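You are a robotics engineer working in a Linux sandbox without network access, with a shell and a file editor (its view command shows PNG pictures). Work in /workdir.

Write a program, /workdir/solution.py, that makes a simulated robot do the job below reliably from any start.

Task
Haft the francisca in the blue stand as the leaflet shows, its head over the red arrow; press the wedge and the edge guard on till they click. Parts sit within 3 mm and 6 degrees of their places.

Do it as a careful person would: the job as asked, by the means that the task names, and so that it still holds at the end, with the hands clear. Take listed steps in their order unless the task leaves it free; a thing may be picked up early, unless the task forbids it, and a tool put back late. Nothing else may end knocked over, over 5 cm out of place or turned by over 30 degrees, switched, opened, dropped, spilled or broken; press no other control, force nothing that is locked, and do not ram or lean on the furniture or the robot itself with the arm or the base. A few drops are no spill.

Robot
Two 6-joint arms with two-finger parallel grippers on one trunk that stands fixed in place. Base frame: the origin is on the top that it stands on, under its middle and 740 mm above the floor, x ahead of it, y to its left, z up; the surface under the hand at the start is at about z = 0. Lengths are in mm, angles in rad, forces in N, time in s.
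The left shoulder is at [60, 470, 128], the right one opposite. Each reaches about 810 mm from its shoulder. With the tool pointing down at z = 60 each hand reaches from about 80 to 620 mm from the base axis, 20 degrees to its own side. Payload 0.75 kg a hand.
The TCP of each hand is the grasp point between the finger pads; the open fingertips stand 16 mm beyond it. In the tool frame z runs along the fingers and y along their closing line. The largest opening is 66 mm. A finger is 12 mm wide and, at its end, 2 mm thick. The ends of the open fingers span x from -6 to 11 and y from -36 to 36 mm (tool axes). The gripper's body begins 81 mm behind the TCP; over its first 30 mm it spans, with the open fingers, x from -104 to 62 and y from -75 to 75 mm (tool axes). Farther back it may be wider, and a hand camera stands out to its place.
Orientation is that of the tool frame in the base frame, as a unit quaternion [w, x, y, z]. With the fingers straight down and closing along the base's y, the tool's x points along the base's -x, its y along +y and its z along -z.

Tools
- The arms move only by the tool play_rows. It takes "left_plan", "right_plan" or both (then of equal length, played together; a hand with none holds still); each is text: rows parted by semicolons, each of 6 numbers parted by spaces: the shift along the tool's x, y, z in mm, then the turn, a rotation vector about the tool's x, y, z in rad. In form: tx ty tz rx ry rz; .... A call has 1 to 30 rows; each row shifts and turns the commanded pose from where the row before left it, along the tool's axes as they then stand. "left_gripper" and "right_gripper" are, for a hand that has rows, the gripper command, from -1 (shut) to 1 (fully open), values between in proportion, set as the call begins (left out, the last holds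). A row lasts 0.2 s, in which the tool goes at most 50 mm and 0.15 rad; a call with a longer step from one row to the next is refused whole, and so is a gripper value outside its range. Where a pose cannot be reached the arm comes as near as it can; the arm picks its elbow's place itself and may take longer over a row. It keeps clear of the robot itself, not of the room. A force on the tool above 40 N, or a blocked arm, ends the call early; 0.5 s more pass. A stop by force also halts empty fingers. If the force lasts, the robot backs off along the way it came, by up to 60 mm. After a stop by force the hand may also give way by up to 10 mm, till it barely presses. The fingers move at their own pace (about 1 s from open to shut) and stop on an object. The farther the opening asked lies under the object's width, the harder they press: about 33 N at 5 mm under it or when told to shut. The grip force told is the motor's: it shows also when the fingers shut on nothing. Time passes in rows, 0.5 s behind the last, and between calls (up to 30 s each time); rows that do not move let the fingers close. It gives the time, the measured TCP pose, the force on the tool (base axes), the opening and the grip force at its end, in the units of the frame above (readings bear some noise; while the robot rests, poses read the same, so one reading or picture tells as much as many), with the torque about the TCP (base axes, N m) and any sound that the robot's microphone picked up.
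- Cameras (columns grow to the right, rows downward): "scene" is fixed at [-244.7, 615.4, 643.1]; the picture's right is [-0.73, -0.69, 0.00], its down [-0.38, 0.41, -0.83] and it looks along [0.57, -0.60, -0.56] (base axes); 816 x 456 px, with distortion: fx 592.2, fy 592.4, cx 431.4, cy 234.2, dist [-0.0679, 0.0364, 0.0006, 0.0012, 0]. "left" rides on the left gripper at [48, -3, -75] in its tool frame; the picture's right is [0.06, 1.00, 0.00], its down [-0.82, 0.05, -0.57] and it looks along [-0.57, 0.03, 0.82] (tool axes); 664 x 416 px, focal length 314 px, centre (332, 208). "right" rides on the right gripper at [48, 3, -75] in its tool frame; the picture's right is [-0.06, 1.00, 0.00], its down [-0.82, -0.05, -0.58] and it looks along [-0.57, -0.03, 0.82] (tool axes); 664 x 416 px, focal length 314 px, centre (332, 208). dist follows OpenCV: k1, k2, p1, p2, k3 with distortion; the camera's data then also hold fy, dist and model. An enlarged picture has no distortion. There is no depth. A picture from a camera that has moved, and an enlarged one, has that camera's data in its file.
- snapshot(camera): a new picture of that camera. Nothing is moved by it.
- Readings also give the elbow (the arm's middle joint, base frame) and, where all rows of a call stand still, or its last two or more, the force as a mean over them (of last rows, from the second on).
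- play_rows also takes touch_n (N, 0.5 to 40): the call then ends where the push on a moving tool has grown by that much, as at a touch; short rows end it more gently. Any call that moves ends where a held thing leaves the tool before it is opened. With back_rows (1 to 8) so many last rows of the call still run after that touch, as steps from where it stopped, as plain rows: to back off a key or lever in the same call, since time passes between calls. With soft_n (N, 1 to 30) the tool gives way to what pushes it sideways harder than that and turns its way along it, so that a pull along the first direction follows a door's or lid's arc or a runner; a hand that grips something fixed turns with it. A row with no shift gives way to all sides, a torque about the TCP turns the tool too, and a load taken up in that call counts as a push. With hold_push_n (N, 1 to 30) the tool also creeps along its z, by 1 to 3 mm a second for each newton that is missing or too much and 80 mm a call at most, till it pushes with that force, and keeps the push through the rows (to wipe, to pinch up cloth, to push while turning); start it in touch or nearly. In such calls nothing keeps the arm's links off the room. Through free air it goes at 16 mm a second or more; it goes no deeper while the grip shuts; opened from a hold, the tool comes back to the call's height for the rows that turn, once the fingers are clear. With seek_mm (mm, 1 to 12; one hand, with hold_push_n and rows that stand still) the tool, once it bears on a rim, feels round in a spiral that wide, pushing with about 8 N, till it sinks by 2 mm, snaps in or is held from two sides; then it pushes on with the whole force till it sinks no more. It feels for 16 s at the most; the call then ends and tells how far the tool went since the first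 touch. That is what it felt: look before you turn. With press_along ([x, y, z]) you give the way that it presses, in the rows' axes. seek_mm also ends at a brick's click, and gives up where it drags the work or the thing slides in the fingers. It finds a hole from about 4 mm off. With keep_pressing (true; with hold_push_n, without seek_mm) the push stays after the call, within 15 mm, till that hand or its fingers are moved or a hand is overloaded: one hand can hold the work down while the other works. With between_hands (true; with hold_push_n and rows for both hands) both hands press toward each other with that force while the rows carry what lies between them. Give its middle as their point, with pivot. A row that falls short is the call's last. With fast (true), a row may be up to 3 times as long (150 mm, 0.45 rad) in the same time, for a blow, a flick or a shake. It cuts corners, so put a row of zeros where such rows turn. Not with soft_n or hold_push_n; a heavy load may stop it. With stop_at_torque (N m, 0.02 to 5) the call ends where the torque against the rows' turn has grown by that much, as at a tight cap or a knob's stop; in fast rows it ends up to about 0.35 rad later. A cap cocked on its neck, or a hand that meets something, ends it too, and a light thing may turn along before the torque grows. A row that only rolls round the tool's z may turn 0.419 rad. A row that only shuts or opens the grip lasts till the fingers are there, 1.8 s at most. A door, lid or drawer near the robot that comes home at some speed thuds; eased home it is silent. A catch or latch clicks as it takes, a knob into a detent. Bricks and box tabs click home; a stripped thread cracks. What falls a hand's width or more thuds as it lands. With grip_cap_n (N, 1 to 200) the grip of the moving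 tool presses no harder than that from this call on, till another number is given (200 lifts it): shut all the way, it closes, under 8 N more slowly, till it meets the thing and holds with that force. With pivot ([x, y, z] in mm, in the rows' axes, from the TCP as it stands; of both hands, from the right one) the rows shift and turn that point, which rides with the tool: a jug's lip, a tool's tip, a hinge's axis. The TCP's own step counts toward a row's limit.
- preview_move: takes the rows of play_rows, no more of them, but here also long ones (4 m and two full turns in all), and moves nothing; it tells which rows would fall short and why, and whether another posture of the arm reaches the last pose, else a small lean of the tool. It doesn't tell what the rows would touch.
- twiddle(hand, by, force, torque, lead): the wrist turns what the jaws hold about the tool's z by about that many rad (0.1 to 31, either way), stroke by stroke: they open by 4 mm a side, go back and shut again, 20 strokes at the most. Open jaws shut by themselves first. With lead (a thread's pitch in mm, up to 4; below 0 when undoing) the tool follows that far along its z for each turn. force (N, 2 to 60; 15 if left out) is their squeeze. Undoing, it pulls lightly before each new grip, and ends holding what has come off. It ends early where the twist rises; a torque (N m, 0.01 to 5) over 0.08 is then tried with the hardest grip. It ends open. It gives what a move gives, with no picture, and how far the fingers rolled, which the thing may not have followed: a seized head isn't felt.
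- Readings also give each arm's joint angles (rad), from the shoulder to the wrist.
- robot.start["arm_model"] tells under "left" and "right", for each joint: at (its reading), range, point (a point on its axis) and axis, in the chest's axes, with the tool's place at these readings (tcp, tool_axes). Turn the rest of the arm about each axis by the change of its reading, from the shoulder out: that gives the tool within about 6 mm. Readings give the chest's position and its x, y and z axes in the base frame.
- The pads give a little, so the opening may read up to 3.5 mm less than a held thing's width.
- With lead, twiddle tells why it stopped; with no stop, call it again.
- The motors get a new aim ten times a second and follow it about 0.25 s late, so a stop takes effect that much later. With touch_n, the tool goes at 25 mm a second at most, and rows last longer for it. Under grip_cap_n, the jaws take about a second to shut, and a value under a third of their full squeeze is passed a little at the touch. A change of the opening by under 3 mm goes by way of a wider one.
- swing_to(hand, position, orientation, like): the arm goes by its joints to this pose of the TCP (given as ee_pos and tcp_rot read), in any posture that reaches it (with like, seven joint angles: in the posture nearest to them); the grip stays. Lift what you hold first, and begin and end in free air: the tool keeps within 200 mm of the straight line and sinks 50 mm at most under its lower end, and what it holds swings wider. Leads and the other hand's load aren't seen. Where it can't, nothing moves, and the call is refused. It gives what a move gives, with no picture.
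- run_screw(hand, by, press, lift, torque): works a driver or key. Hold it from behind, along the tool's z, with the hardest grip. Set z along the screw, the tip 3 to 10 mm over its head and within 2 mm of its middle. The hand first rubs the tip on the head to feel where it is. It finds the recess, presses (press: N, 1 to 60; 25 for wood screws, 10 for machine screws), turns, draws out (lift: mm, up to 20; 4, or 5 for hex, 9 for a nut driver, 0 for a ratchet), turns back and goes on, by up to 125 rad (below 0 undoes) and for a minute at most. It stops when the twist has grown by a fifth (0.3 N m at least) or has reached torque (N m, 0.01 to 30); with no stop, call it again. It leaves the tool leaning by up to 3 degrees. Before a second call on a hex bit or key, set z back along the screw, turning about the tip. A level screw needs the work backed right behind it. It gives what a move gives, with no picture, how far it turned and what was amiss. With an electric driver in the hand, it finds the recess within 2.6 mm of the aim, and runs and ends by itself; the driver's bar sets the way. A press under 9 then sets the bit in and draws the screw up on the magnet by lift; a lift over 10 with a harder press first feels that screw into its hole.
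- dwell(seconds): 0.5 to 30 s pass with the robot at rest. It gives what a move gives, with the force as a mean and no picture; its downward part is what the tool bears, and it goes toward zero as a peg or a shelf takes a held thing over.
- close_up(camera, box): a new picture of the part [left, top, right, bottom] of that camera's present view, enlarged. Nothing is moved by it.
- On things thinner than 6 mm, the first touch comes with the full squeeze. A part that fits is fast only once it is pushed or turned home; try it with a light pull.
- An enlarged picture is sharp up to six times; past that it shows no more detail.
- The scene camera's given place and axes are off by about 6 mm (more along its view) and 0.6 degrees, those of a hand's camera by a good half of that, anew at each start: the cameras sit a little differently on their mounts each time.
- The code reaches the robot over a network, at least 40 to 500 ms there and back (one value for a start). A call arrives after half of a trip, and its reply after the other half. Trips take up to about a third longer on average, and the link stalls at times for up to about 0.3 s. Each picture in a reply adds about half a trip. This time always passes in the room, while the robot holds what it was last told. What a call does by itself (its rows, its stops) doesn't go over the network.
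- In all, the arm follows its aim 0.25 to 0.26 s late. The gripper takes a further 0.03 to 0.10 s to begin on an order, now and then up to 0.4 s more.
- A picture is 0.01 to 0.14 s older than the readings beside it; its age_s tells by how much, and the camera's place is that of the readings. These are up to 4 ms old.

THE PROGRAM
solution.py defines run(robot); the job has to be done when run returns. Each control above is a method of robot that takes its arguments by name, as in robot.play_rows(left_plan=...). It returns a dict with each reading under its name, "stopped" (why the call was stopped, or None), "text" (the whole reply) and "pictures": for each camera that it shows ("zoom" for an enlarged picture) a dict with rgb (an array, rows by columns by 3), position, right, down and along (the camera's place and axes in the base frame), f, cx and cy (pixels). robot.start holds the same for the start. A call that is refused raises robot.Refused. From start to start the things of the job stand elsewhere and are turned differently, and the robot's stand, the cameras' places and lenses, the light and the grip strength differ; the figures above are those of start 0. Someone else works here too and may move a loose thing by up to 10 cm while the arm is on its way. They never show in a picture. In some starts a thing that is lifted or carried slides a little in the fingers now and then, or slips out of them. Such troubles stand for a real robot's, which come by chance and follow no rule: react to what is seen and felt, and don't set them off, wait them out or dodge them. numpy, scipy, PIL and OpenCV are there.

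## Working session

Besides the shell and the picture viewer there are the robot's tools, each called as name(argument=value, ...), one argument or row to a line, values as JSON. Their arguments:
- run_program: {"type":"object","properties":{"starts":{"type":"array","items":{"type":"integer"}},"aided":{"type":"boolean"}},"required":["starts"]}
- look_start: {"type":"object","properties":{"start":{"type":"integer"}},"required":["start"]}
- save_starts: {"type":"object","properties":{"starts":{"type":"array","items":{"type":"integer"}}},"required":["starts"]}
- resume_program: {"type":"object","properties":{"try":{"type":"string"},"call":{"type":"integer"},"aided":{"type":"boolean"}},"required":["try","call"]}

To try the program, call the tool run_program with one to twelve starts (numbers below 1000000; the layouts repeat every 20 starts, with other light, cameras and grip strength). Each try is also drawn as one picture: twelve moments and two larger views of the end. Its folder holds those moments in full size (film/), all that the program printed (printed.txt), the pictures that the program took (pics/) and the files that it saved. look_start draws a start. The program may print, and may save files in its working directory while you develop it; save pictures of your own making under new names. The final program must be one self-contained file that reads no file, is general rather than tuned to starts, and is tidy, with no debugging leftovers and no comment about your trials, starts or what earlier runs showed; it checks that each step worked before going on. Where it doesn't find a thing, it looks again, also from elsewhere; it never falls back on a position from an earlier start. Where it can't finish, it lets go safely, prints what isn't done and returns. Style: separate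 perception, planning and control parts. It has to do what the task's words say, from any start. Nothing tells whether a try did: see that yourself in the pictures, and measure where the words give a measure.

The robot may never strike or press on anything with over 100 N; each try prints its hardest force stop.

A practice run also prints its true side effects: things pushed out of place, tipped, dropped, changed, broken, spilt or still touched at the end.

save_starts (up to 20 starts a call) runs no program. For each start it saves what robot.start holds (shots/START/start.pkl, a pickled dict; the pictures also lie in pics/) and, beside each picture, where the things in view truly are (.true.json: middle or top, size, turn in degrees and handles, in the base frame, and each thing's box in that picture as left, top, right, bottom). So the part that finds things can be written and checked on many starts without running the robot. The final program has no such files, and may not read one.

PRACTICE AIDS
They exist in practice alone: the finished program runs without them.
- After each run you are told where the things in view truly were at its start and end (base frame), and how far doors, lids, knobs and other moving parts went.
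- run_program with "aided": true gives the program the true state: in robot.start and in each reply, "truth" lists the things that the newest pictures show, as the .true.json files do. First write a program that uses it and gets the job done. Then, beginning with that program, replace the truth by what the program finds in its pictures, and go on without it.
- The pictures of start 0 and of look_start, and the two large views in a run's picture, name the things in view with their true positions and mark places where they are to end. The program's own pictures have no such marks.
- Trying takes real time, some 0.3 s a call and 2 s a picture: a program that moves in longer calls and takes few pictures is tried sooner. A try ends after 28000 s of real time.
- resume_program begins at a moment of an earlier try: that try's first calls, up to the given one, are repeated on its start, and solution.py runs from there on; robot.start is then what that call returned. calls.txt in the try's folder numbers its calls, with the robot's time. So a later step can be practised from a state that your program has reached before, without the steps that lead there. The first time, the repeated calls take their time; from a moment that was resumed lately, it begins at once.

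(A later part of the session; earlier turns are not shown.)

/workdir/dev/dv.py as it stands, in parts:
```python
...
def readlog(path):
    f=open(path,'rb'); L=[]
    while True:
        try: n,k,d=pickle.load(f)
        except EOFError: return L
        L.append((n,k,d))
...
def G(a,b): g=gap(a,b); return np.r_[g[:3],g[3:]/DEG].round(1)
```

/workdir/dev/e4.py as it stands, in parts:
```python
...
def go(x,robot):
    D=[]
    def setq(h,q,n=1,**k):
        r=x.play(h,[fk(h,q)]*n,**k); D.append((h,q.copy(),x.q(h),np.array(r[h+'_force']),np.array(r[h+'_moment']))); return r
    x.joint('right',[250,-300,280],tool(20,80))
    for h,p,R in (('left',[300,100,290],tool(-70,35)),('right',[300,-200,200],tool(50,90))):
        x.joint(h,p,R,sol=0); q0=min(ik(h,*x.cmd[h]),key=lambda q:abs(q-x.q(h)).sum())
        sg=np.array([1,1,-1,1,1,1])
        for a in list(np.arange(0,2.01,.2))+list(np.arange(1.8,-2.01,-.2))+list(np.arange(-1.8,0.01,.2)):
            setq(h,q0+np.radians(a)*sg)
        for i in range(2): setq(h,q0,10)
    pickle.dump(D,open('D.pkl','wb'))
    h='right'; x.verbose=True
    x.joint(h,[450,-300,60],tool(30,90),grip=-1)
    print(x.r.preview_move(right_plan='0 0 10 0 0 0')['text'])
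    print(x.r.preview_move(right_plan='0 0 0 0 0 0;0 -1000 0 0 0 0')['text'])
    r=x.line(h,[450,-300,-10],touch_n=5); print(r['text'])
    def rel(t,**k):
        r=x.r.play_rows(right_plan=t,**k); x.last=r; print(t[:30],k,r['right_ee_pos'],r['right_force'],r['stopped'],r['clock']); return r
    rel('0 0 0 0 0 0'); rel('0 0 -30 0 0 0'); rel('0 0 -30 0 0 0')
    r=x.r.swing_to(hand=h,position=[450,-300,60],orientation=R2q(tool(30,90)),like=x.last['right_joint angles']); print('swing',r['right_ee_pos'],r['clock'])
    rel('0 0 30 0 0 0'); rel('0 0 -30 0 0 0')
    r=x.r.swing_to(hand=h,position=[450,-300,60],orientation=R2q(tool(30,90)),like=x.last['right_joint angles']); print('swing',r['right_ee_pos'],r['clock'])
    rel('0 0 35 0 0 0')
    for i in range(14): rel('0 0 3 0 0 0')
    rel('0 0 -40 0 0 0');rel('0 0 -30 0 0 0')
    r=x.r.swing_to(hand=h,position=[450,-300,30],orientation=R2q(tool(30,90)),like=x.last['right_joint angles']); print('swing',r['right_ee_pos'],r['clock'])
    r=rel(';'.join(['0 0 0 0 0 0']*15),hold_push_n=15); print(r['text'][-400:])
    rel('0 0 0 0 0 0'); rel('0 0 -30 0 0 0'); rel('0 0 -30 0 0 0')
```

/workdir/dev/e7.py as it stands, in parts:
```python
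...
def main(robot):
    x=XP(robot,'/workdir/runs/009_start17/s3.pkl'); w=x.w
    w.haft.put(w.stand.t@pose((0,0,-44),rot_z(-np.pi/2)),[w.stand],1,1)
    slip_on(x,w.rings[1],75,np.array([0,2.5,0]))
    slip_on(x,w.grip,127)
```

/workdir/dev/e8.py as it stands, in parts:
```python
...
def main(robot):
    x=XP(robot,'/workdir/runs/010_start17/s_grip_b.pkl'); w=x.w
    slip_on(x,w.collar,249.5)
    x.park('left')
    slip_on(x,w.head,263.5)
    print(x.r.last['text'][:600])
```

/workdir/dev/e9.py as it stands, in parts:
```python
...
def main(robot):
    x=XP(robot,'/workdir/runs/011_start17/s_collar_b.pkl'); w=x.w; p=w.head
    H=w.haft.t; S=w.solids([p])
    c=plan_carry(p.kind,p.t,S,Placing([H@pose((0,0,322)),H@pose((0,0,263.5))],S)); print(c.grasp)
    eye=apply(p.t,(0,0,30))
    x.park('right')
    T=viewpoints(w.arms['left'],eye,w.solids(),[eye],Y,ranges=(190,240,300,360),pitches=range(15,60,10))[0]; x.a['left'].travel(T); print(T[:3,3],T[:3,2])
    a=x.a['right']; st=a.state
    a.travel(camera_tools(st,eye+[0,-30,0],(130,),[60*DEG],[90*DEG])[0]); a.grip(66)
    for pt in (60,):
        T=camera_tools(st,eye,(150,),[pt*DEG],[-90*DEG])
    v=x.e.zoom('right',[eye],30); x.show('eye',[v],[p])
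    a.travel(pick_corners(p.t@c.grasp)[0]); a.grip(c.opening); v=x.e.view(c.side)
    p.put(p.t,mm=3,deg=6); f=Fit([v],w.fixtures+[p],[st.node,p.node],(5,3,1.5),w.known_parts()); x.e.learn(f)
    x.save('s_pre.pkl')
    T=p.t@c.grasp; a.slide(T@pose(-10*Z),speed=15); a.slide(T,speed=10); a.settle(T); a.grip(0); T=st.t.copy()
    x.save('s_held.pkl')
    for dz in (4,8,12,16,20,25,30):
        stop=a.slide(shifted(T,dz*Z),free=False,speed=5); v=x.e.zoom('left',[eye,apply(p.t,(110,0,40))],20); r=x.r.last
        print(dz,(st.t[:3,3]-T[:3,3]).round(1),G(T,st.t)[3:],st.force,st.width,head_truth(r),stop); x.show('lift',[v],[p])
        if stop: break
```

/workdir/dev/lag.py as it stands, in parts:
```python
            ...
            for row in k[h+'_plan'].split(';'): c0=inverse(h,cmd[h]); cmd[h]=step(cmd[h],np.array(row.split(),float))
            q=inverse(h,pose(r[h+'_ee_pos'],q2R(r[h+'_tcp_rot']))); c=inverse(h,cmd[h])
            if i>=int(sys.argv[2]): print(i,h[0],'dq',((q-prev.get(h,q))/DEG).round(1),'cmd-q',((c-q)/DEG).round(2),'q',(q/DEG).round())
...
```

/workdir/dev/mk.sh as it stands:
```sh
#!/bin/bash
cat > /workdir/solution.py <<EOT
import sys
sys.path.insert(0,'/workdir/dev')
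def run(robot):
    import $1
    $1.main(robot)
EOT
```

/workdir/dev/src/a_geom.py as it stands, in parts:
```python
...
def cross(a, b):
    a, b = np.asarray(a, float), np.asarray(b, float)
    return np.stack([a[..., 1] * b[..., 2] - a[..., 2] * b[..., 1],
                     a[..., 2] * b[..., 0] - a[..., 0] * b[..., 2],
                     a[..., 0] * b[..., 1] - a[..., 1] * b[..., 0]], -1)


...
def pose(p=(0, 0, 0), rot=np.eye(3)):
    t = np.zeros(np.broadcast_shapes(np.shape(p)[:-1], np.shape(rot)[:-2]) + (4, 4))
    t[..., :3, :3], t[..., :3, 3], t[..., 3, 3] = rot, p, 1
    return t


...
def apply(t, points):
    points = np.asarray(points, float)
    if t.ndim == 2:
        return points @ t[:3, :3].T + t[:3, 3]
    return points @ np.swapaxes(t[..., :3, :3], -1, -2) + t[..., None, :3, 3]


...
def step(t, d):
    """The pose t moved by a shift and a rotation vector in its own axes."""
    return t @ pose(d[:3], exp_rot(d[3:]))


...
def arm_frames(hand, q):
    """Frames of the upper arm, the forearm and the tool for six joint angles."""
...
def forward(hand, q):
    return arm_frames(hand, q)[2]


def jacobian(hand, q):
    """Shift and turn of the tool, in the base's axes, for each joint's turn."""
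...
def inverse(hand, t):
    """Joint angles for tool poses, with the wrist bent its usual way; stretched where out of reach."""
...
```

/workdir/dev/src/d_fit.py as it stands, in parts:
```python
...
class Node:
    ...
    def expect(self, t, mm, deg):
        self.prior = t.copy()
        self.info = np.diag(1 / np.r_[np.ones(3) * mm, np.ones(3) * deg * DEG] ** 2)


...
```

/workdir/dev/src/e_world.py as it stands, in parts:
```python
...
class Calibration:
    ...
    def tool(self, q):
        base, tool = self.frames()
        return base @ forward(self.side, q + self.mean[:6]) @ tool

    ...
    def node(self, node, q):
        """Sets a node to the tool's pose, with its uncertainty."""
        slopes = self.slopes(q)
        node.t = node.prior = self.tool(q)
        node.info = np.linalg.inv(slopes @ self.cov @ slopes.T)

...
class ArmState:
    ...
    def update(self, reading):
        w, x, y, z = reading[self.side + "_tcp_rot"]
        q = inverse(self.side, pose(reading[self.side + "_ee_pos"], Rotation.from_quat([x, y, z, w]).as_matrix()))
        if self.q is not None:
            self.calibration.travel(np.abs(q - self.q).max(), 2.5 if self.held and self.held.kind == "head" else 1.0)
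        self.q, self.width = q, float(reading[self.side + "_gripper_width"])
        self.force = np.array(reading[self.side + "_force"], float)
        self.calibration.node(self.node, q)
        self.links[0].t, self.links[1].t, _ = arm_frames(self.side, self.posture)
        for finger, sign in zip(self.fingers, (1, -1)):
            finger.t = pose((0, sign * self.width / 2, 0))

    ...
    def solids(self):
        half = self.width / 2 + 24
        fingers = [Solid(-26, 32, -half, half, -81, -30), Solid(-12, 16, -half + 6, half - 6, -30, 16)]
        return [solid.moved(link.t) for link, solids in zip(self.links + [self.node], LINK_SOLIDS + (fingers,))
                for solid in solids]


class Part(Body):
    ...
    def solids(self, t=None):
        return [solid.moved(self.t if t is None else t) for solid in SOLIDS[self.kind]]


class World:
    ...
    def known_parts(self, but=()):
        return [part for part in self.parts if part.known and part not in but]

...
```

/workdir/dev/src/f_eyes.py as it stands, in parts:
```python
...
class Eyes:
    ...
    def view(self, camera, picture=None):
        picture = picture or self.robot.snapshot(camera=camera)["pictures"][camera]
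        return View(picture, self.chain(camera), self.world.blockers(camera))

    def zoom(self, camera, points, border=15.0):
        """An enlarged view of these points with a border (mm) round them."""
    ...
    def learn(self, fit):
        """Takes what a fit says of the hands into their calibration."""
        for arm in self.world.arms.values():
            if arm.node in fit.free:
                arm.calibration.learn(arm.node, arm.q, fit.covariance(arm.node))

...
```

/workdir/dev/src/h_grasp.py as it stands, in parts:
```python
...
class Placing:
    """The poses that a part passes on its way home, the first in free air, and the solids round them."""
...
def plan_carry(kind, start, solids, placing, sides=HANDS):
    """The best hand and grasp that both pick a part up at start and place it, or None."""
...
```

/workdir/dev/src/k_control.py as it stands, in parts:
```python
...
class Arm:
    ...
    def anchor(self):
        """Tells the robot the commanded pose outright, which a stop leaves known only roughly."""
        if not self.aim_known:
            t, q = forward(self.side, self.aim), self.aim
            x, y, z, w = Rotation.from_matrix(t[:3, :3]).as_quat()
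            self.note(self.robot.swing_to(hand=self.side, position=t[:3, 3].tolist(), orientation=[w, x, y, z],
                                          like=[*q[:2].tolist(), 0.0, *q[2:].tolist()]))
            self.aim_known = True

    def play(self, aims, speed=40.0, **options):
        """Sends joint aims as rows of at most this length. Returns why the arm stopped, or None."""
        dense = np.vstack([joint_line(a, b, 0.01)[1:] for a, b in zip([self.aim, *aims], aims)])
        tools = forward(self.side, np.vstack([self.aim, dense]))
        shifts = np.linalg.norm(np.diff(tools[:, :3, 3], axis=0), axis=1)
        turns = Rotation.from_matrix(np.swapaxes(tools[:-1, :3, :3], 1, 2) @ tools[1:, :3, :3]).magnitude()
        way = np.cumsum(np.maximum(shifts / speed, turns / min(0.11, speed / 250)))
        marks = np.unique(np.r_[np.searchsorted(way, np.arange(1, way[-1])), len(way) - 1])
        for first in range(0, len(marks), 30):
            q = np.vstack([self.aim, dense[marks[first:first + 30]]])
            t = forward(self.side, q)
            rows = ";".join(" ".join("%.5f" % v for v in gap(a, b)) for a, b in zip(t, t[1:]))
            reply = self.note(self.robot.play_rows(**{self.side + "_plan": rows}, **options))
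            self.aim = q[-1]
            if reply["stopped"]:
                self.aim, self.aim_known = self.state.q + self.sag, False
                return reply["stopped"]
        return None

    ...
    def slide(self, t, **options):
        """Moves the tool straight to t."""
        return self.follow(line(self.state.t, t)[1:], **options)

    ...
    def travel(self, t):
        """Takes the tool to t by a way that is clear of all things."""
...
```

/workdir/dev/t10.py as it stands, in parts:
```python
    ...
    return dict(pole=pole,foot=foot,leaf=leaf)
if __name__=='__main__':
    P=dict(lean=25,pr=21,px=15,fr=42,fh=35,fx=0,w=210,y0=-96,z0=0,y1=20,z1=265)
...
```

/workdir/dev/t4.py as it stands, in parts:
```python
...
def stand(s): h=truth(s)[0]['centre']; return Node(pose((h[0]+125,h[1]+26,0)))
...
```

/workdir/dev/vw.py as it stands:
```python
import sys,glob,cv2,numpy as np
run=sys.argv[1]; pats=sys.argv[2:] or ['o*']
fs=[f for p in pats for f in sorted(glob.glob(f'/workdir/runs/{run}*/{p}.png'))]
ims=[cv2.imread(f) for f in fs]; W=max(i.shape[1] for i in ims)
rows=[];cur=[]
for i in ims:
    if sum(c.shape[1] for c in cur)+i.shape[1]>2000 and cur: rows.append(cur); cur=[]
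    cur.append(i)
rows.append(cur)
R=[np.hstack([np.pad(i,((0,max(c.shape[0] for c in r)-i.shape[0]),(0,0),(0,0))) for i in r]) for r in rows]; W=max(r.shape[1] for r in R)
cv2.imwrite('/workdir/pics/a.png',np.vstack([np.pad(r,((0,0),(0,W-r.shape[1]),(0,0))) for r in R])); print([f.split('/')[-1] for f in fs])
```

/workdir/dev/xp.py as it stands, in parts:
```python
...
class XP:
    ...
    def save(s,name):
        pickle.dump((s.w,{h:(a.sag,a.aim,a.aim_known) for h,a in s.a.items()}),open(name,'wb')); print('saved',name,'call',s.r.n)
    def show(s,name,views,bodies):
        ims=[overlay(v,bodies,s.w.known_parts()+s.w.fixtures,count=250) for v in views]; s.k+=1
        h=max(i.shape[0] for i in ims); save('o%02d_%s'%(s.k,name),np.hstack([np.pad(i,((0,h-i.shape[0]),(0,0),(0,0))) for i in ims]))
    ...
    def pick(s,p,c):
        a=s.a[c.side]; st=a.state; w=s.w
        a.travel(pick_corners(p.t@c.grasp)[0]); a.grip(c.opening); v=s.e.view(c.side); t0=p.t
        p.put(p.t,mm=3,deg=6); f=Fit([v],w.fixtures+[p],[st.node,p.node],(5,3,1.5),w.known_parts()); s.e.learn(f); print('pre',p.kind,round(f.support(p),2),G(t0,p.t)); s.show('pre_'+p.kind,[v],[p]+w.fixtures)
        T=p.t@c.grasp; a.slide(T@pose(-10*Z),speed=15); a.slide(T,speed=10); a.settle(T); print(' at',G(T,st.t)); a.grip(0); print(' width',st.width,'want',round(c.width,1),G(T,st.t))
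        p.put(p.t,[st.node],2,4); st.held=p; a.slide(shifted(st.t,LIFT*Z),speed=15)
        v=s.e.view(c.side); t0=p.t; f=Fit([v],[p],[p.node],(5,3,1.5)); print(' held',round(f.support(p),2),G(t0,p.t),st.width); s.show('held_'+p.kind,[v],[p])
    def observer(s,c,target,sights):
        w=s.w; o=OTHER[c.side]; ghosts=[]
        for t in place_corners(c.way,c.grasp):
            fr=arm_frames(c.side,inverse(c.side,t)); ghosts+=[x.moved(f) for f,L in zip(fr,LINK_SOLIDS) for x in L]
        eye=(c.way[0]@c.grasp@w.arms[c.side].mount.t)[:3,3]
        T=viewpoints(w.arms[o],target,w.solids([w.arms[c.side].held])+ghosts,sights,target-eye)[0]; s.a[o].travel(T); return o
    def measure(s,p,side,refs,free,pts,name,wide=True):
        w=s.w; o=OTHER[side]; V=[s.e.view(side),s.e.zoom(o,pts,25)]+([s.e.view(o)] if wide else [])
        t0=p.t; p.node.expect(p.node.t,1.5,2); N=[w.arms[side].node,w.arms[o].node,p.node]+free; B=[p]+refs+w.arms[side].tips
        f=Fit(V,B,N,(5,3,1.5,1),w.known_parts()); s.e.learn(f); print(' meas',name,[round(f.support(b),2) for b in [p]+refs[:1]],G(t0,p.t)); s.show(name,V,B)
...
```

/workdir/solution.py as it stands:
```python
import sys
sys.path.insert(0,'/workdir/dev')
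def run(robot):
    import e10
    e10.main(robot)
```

View /workdir/pics/a.png

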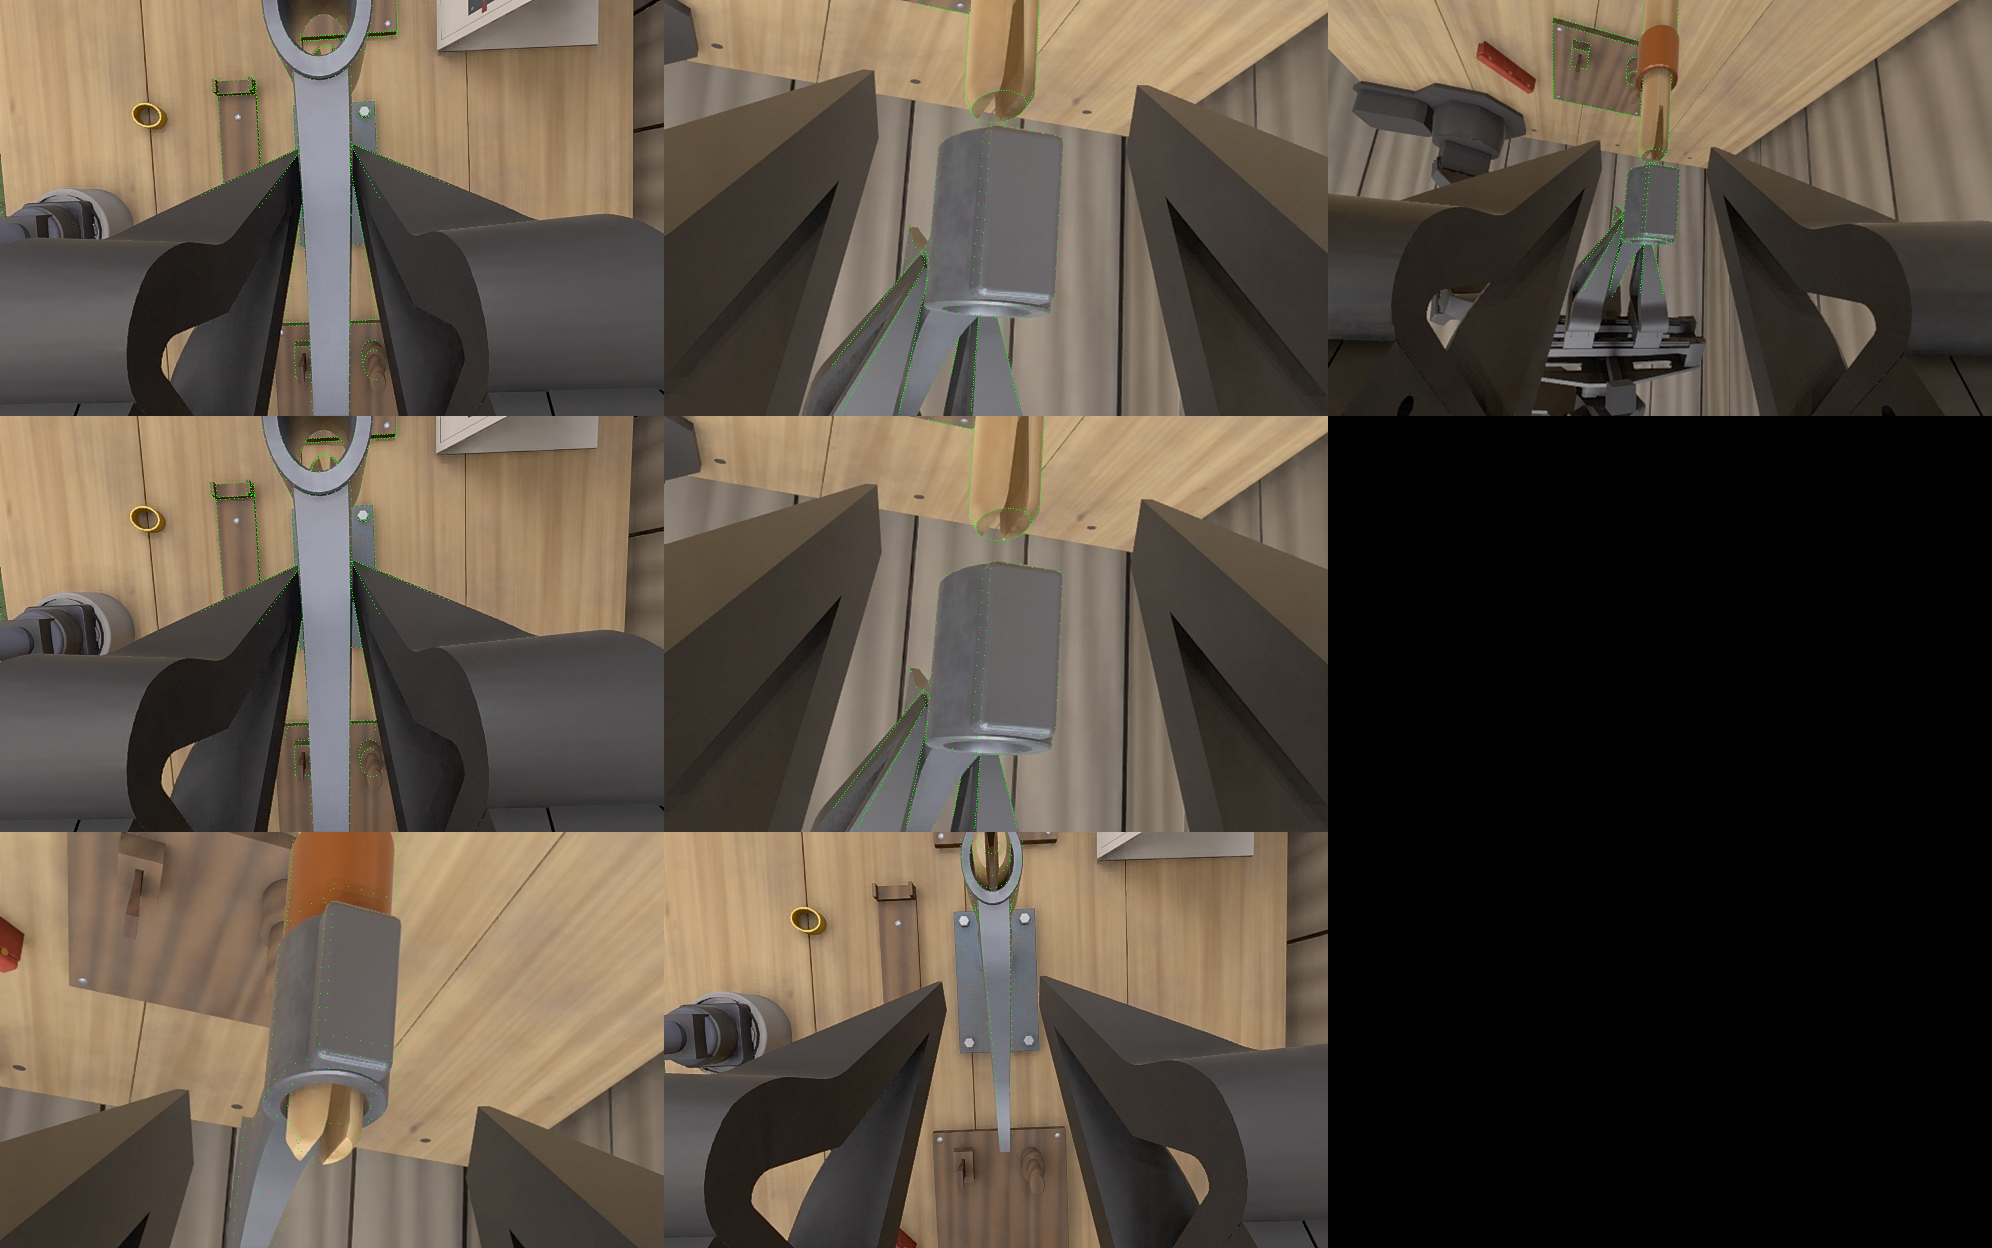

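```bash
cd /workdir/dev; cat > t15.py <<'EOF'
from dv import *
import sys
def replay(log,state=None):
    L=readlog(log); cmd={}
    if state:
        w,aims=pickle.load(open(state,'rb')); cmd={h:forward(h,aims[h][1]) for h in HANDS if aims[h][2]}
    out=[]; prev={}
    for i,(n,k,d) in enumerate(L):
        for h in HANDS:
            if h+'_ee_pos' not in d: continue
            a,x,y,z=d[h+'_tcp_rot']; t=pose(d[h+'_ee_pos'],Rotation.from_quat([x,y,z,a]).as_matrix()); q=inverse(h,t)
            if n=='swing_to' and k['hand']==h:
                a,x,y,z=k['orientation']; cmd[h]=pose(k['position'],Rotation.from_quat([x,y,z,a]).as_matrix())
            elif n=='play_rows' and h+'_plan' in k and h in cmd:
                A=[inverse(h,cmd[h])]
                for r in k[h+'_plan'].split(';'): cmd[h]=step(cmd[h],np.array(r.split(),float)); A.append(inverse(h,cmd[h]))
                if d['stopped'] or 'hold_push_n' in k: del cmd[h]
                else: out.append(dict(i=i,h=h,q=q,q0=prev[h],A=np.array(A),F=np.array(d[h+'_force']),M=np.array(d[h+'_moment']),w=d[h+'_gripper_width'],g=d[h+'_grasp_force']))
            prev[h]=q
    return out
if __name__=='__main__':
    for o in replay('../runs/014_start17/log.pkl','../runs/013_start17/s_held.pkl'):
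        if o['h']!='right': continue
        J=jacobian('right',o['q']); tau=J[:3].T@o['F']/1000+J[3:].T@o['M']
        print('%2d'%o['i'],'daim',(o['A'][-1]-o['A'][0])/DEG,'dq',(o['q']-o['q0'])/DEG,'err',(o['A'][-1]-o['q'])/DEG,'tau',tau)
EOF
python3 t15.py | sed 's/  */ /g'
```

```text
 1 daim [ 0.28 -6.96 -5.94 -7.03 9.48 10.34] dq [ 0.05 -5.66 -5.63 -7.33 9.55 10.43] err [ 0.08 -1.87 -1.37 0.56 -0.06 0.2 ] tau [-0.18 3.93 3.13 -1. -0.14 -0.06]
 5 daim [ 32.37 32.62 -86.94 -20.48 35.8 56.79] dq [ 32.22 31.68 -85.67 -19.79 35.52 56.35] err [ 0.22 -0.82 -2.22 0.03 -0. 0.5 ] tau [ 1.53 5.01 5.99 -0.18 4.61 -0.09]
 6 daim [-0.64 -5.53 12.39 0.76 -7.73 -2.71] dq [-0.17 -3.42 10.01 0.23 -6.7 -1.79] err [-0.24 -2.93 0.16 0.56 -1.03 -0.42] tau [-0.71 -0.06 -3.85 0.11 -4.36 0.08]
 7 daim [ 0.04 -0.91 0.52 0.06 -0.32 -0.06] dq [-0.05 -0.85 1.35 0.33 -0.92 -0.33] err [-0.15 -3. -0.67 0.28 -0.44 -0.16] tau [-0.57 2.55 -1.87 -0.17 -3.58 0.05]
 8 daim [ 0.11 -0.33 -1.77 -0.52 0.6 0.65] dq [-0. -0.25 -1.15 -0.19 0.6 0.06] err [-0.04 -3.08 -1.29 -0.04 -0.43 0.43] tau [ 0.17 6.02 3.28 -0.49 0.16 -0.07]
12 daim [ 0.78 4.81 -6.96 -1.38 5.73 1.38] dq [ 0.24 2.64 -6.48 -1.86 5.29 1.67] err [ 0.5 -0.91 -1.77 0.44 0. 0.14] tau [ 0.81 5.66 6.54 -0.44 4.55 -0.09]
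13 daim [ 0.09 0.67 -0.5 0.54 0.28 -0.59] dq [ 0.16 1.18 -1.68 0.42 1.07 0.06] err [ 0.42 -1.43 -0.59 0.57 -0.78 -0.51] tau [ 0.88 5.51 6.56 -0.53 4.77 -0. ]
14 daim [-0.16 -1.59 1.82 -0.15 -0.64 -0.07] dq [-0.03 -0.17 2.18 0.24 -1.25 -0.57] err [ 0.29 -2.85 -0.95 0.18 -0.18 -0.01] tau [-1.74 1.36 -3.26 -0.37 -4.9 0.11]
15 daim [ 0.09 0.54 -1.84 -0.21 0.61 0.7 ] dq [ 0.01 -0.27 -2.01 -0.36 1.24 0.31] err [ 0.37 -2.03 -0.78 0.34 -0.81 0.38] tau [ 0.4 5.16 5.04 -0.45 3.05 -0.12]
18 daim [-0.52 1.11 0.91 0.7 -0.16 -1.09] dq [-0.01 0.29 0.59 0.64 -0.4 -0.32] err [-0.14 -1.21 -0.47 0.4 -0.57 -0.39] tau [-0.11 0.56 -0.36 -0.07 -0.77 0.11]
19 daim [ 0.03 0.13 -1.03 -0.4 0.27 -0.06] dq [ 0.02 0.3 -0.68 -0.25 0.34 -0.01] err [-0.13 -1.38 -0.82 0.25 -0.63 -0.44] tau [ 1.13 5.73 6.44 -0.29 4.46 0.11]
20 daim [-0.04 -1.38 0.94 0.21 -0.25 -0.05] dq [-0.01 0.05 -0.19 -0.04 0.26 -0.04] err [-0.17 -2.81 0.3 0.5 -1.15 -0.45] tau [-0.33 2. -0.48 -0.18 -1.89 0.05]
21 daim [-0.01 -0.23 0.33 0.05 -0.2 -0.01] dq [-0.01 0.02 0.3 0.05 -0.43 -0.03] err [-0.16 -3.06 0.33 0.5 -0.92 -0.43] tau [-1.08 0.72 -2.66 -0.06 -3.84 0.12]
22 daim [ 0.14 -2.08 5.99 -0.01 -3.74 -1.13] dq [ 0.03 -2.09 6.63 -0.02 -4.02 -1.05] err [-0.06 -3.05 -0.31 0.51 -0.64 -0.52] tau [-1.49 1.18 -3.2 -0.11 -4.38 0.15]
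23 daim [-0.03 -1.08 3.83 0.12 -2.6 -0.71] dq [-0. -1.32 4.09 -0.05 -2.75 -0.78] err [-0.08 -2.81 -0.57 0.67 -0.48 -0.45] tau [-1.18 0.62 -3.78 0.02 -4.43 0.13]
24 daim [ 0.09 -0.9 3.47 0.08 -2.45 -0.69] dq [ 0.02 -0.74 3.22 0. -2.35 -0.74] err [-0.01 -2.97 -0.32 0.75 -0.59 -0.4 ] tau [-1.34 1.82 -3.09 -0.26 -4.16 0.06]
25 daim [ 0.02 -0.72 3.15 0.11 -2.32 -0.67] dq [ 0.01 -0.35 2.66 0.06 -2.04 -0.76] err [ 0. -3.34 0.17 0.8 -0.86 -0.31] tau [-1.34 1.56 -3.02 -0.22 -3.82 0.1 ]
26 daim [ 0.04 -0.58 2.88 0.13 -2.2 -0.65] dq [ 0.01 -1.01 3.67 0.41 -2.58 -0.83] err [ 0.03 -2.9 -0.61 0.52 -0.48 -0.13] tau [-0.85 2.04 -2.84 -0.05 -3.71 0.06]
27 daim [ 0.03 -0.35 2.11 0.1 -1.67 -0.49] dq [-0.01 -0.71 1.82 0.22 -1.7 -0.39] err [ 0.07 -2.54 -0.32 0.4 -0.46 -0.23] tau [-1. 0.91 -3.32 -0.04 -3.53 0.06]
28 daim [ 0.06 1.31 1.26 -0.09 -1.03 -0.31] dq [ 0.03 -0.5 1.16 0.09 -1.49 -0.16] err [ 0.1 -0.73 -0.21 0.22 0.01 -0.38] tau [-0.92 -3.18 -4.11 0.31 -2.23 0.12]
30 daim [ 0. -1.53 0.06 0.15 -0.8 0.29] dq [-0.09 -0.06 0.17 0.29 -0.24 -0.26] err [ 0.19 -2.2 -0.33 0.08 -0.55 0.16] tau [-1.06 0.07 -3.01 -0.03 -2.71 0.07]
31 daim [0. 0. 0. 0. 0. 0.] dq [-0. -0.09 0.11 -0.02 -0.13 -0.03] err [ 0.19 -2.11 -0.43 0.1 -0.42 0.18] tau [-0.77 1.28 -0.23 -0.21 -0.86 -0.01]
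33 daim [-2.56 -4.57 -4.46 0.74 8.04 0.27] dq [-1.94 -4.78 -4.09 0.24 7.65 0.5 ] err [-0.43 -1.91 -0.8 0.61 -0.03 -0.05] tau [ 0.41 2.3 1.64 -0.27 0.38 -0.14]
```

```bash
cd /workdir/dev; ls ../runs/*/log.pkl; cat > t16.py <<'EOF'
from t15 import *
R='../runs/'
sets={17:[('007_start17',None,0),('008_start17',None,0),('009_start17',None,0),('010_start17','009_start17/s3.pkl',0),('011_start17','010_start17/s_grip_b.pkl',0),('014_start17','013_start17/s_held.pkl',1)],
11:[('007_start11',None,0),('008_start11',None,0)],19:[('007_start19',None,0),('008_start19',None,0)]}
def levers(h,q):
    J=jacobian(h,q); t=forward(h,q); up,fo,_=arm_frames(h,q)
    def lev(p): return J[2]+cross(J[3:].T,p-t[:3,3])[:,2]
    e=lev(fo[:3,3]); e[2:]=0; wv=lev(t[:3,3]-200*t[:3,2]); wv[3:]=0
    return -e/300,-wv/300,-J[2]/300
for s,runs in sets.items():
    D=[]
    for r,st,ld in runs:
        for o in replay(R+r+'/log.pkl',st and R+st): o['load']=ld*(o['g']>10); D.append(o)
    for h in HANDS:
      for j in range(6):
        A=[];b=[]
        for o in D:
            if o['h']!=h or o['q'][2]<0.72: continue
            d=np.diff(o['A'][:,j]); last=d[-1]
            k=len(d)-1; tot=0
            while k>=0 and d[k]*last>0: tot+=d[k]; k-=1
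            if abs(tot)<2.2*DEG or abs(o['q'][j]-o['q0'][j])<.7*DEG: continue
            e,wv,t=[x[j] for x in levers(h,o['q'])]; g=0.6*wv+0.4*t+0.35*e if j<3 else t; sg=np.sign(last)
            A.append([1,g,sg,sg*abs(g),o['load']*t]); b.append((o['A'][-1][j]-o['q'][j])/DEG)
        A=np.array(A);b=np.array(b)
        if len(b)<6: continue
        th=np.linalg.solve(A.T@A+np.diag([.01,.05,.01,.05,.01]),A.T@b); r=A@th-b
        print(s,h[0],j,len(b),th,'rms',round(1.48*np.median(abs(r)),2),round(abs(r).max(),2),'g',np.round([A[:,1].min(),A[:,1].max()],1))
EOF
python3 t16.py
```

```text
../runs/003_start19/log.pkl
../runs/003_start2/log.pkl
../runs/004_start17/log.pkl
../runs/005_start19/log.pkl
../runs/006_start17/log.pkl
../runs/009_start17/log.pkl
../runs/010_start17/log.pkl
../runs/011_start17/log.pkl
../runs/012_start17/log.pkl
../runs/013_start17/log.pkl
../runs/014_start17/log.pklTraceback (most recent call last):
  File "/workdir/dev/t16.py", line 13, in <module>
    for o in replay(R+r+'/log.pkl',st and R+st): o['load']=ld*(o['g']>10); D.append(o)
             ~~~~~~^^^^^^^^^^^^^^^^^^^^^^^^^^^^
  File "/workdir/dev/t15.py", line 4, in replay
    L=readlog(log); cmd={}
  File "/workdir/dev/dv.py", line 26, in readlog
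    f=open(path,'rb'); L=[]
FileNotFoundError: [Errno 2] No such file or directory: '../runs/007_start17/log.pkl'
```

```bash
cd /workdir/dev; cat > e11.py <<'EOF'
from xp import *
def extra(r): return [l for l in r['text'].split('\n') if not l.startswith(('left','right','chest','clock'))]
def main(robot):
    x=XP(robot,'/workdir/runs/014_start17/s_head_b.pkl'); w=x.w; p=w.wedge
    tip=apply(w.haft.t,(0,0,312))
    V=[x.e.zoom('left',[tip,tip-50*Z],25),x.e.view('right'),x.e.view('left')]
    w.haft.node.expect(w.haft.node.t,1,1); w.head.node.expect(w.head.node.t,1,3)
    f=Fit(V,[w.haft,w.head,w.collar]+w.fixtures,[w.haft.node,w.head.node,w.arms['left'].node,w.arms['right'].node],(5,3,1.5,1),w.known_parts()); x.e.learn(f)
    print('haft',G(w.stand.t@pose((0,0,-44),rot_z(-np.pi/2)),w.haft.t),'head',G(w.haft.t,w.head.t)); x.show('st',V,[w.haft,w.head,w.collar])
    H=w.haft.t; S=w.solids([p])
    c=plan_carry(p.kind,p.t,S,Placing([H@pose((0,0,324)),H@pose((0,0,292))],S)); sym=inv(H@pose((0,0,292)))@c.way[-1]; print(c.side,c.grasp)
    x.pick(p,c); a=x.a[c.side]; st=a.state
    x.observer(c,tip,[tip,tip+30*Z]); at=lambda z,off=np.zeros(3): w.haft.t@pose(np.array([0,0,z])+off)@sym; tool=lambda t: t@inv(p.node.t)
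    rel=lambda: G(at(0),p.t)
    a.travel(tool(at(365))); a.slide(tool(at(345)),speed=15); a.slide(tool(at(332)),speed=15)
    for z in (324,317):
        w.haft.node.expect(w.haft.node.t,.5,.3); x.measure(p,c.side,[w.haft,w.head]+w.fixtures,[w.haft.node],[tip,tip+50*Z],p.kind,z==324); print(' hover',rel()); a.slide(tool(at(z)),speed=8); print(rel())
    x.save('s_wedge_a.pkl')
    for zz in (305,295,288,282,276,270,264,258): 
        stop=a.slide(tool(at(zz)),speed=5,free=False); print(' ',zz,rel(),st.force,stop,extra(x.r.last))
        v=x.e.zoom(OTHER[c.side],[tip,tip+30*Z],25); x.show('in',[v],[p]); print([(t['centre'],t['yaw'],t['tilt']) for t in x.r.last['truth'] if 'wedge' in t['name']])
        if stop: break
    x.save('s_wedge_b.pkl')
EOF
./mk.sh e11
```

```text
(no output)
```

resume_program(
  try="014_start17",
  call=216,
  aided=true,
)

```text
start 17: the program ran to its end; ended at 344 s after 42 calls; force stops 0; side effects: fr haft is still touched; fr wedge is still touched; picture: runs/015_start17/film.png
truly, at the start (base frame, mm): short hickory haft middle [195.0, 54.0, 25.0], turned 0.0 degrees; brass grip ring middle [85.0, 136.0, 7.0], turned 163.0 degrees; leather grip middle [471.0, 25.0, 45.0], turned -91.0 degrees; brass grip ring middle [310.0, 297.0, 17.0], turned -62.0 degrees; copper collar middle [83.0, 245.0, 14.0], turned -19.0 degrees; blunt francisca head middle [350.0, -224.0, 73.0], turned 91.0 degrees; walnut wedge middle [265.0, -175.0, 32.0], turned -90.0 degrees; red leather edge guard middle [157.0, -257.0, 14.0], turned 134.0 degrees; leaflet middle [542.0, 405.0, 133.0], turned -91.0 degrees
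truly, at the end (base frame, mm): short hickory haft middle [315.0, 80.0, 112.0], turned 90.0 degrees; brass grip ring middle [85.0, 136.0, 7.0], turned 163.0 degrees; copper collar middle [315.0, 79.0, 205.0], turned 88.0 degrees; blunt francisca head middle [315.0, 30.0, 258.0], turned 90.0 degrees; walnut wedge middle [315.0, 79.0, 265.0], turned -91.0 degrees; red leather edge guard middle [157.0, -257.0, 14.0], turned 134.0 degrees; leaflet middle [542.0, 405.0, 133.0], turned -91.0 degrees
haft [-0.5 -0.2  1.1 -0.1  0.8  0. ] head [ -0.6   0.2 263.6   0.3   1.7   0.1]
right [[-0.71  0.   -0.71  8.13]
 [ 0.    1.    0.    0.  ]
 [ 0.71  0.   -0.71 40.18]
 [ 0.    0.    0.    1.  ]]
pre wedge 0.66 [-1.2  0.2 -1.2  1.6  1.1  0.9]
 at [ 0.4 -0.8  0.3  0.1  0.3 -0.2]
 width 5.2 want 6.3 [ 0.7 -0.4  0.3 -0.2  0.4  0.2]
 held 0.86 [ 0.4 -0.6  0.9 -0.2  0.1 -0.3] 5.2
 meas wedge [0.6, 0.46] [ 0.6  1.2  2.   0.7 -1.1  0.4]
 hover [ -0.    0.5 330.5   0.2  -1.9   0.6]
[  0.2  -2.6 322.5  -0.1  -0.    0.1]
 meas wedge [0.65, 0.38] [ 0.6 -0.2 -0.5 -0.5 -0.1  0.4]
 hover [  0.6  -2.9 321.7  -0.6  -0.    0.6]
[  1.    0.8 315.9   0.2   0.1  -0. ]
saved s_wedge_a.pkl call 26
  305 [ -0.6   1.  304.9   0.1   0.1  -0.3] [ 6.4 10.   3.2] None []
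[([316.0, 76.0, 283.0], -91.0, 1)]
  295 [ -0.4   0.5 295.8   0.1   0.   -0. ] [ 8.8 13.1  5.5] None []
[([315.0, 76.0, 274.0], -91.0, 1)]
  288 [ -0.2   0.5 288.7   0.2   0.1  -0. ] [ 8.4 13.4  3.6] None []
[([315.0, 75.0, 267.0], -91.0, 1)]
  282 [ -1.5   0.8 287.3   0.3   0.8  -0.3] [ 6.8 10.9  6.5] None []
[([316.0, 77.0, 266.0], -91.0, 2)]
  276 [ -2.9   0.8 286.4   0.3   1.5  -0.4] [3.6 4.9 6.4] None []
[([315.0, 78.0, 265.0], -91.0, 2)]
  270 [ -3.6   0.4 286.3   0.5   2.2  -0.3] [ 3.7  6.9 11.5] None []
[([315.0, 78.0, 265.0], -91.0, 3)]
  264 [ -4.8   1.1 286.2   0.9   3.   -0.5] [ 4.1  6.  13.3] None []
[([316.0, 79.0, 265.0], -92.0, 4)]
  258 [ -4.9   0.3 286.2   1.1   3.4  -0.4] [ 4.   4.8 15.6] None []
[([315.0, 79.0, 265.0], -91.0, 4)]
saved s_wedge_b.pkl call 42
```

```bash
cd /workdir/dev; python3 vw.py 015 'o01*' 'o04*' 'o06*' 'o08*' 'o13*'
```

```text
['o01_st.png', 'o04_wedge.png', 'o06_in.png', 'o08_in.png', 'o13_in.png']
```

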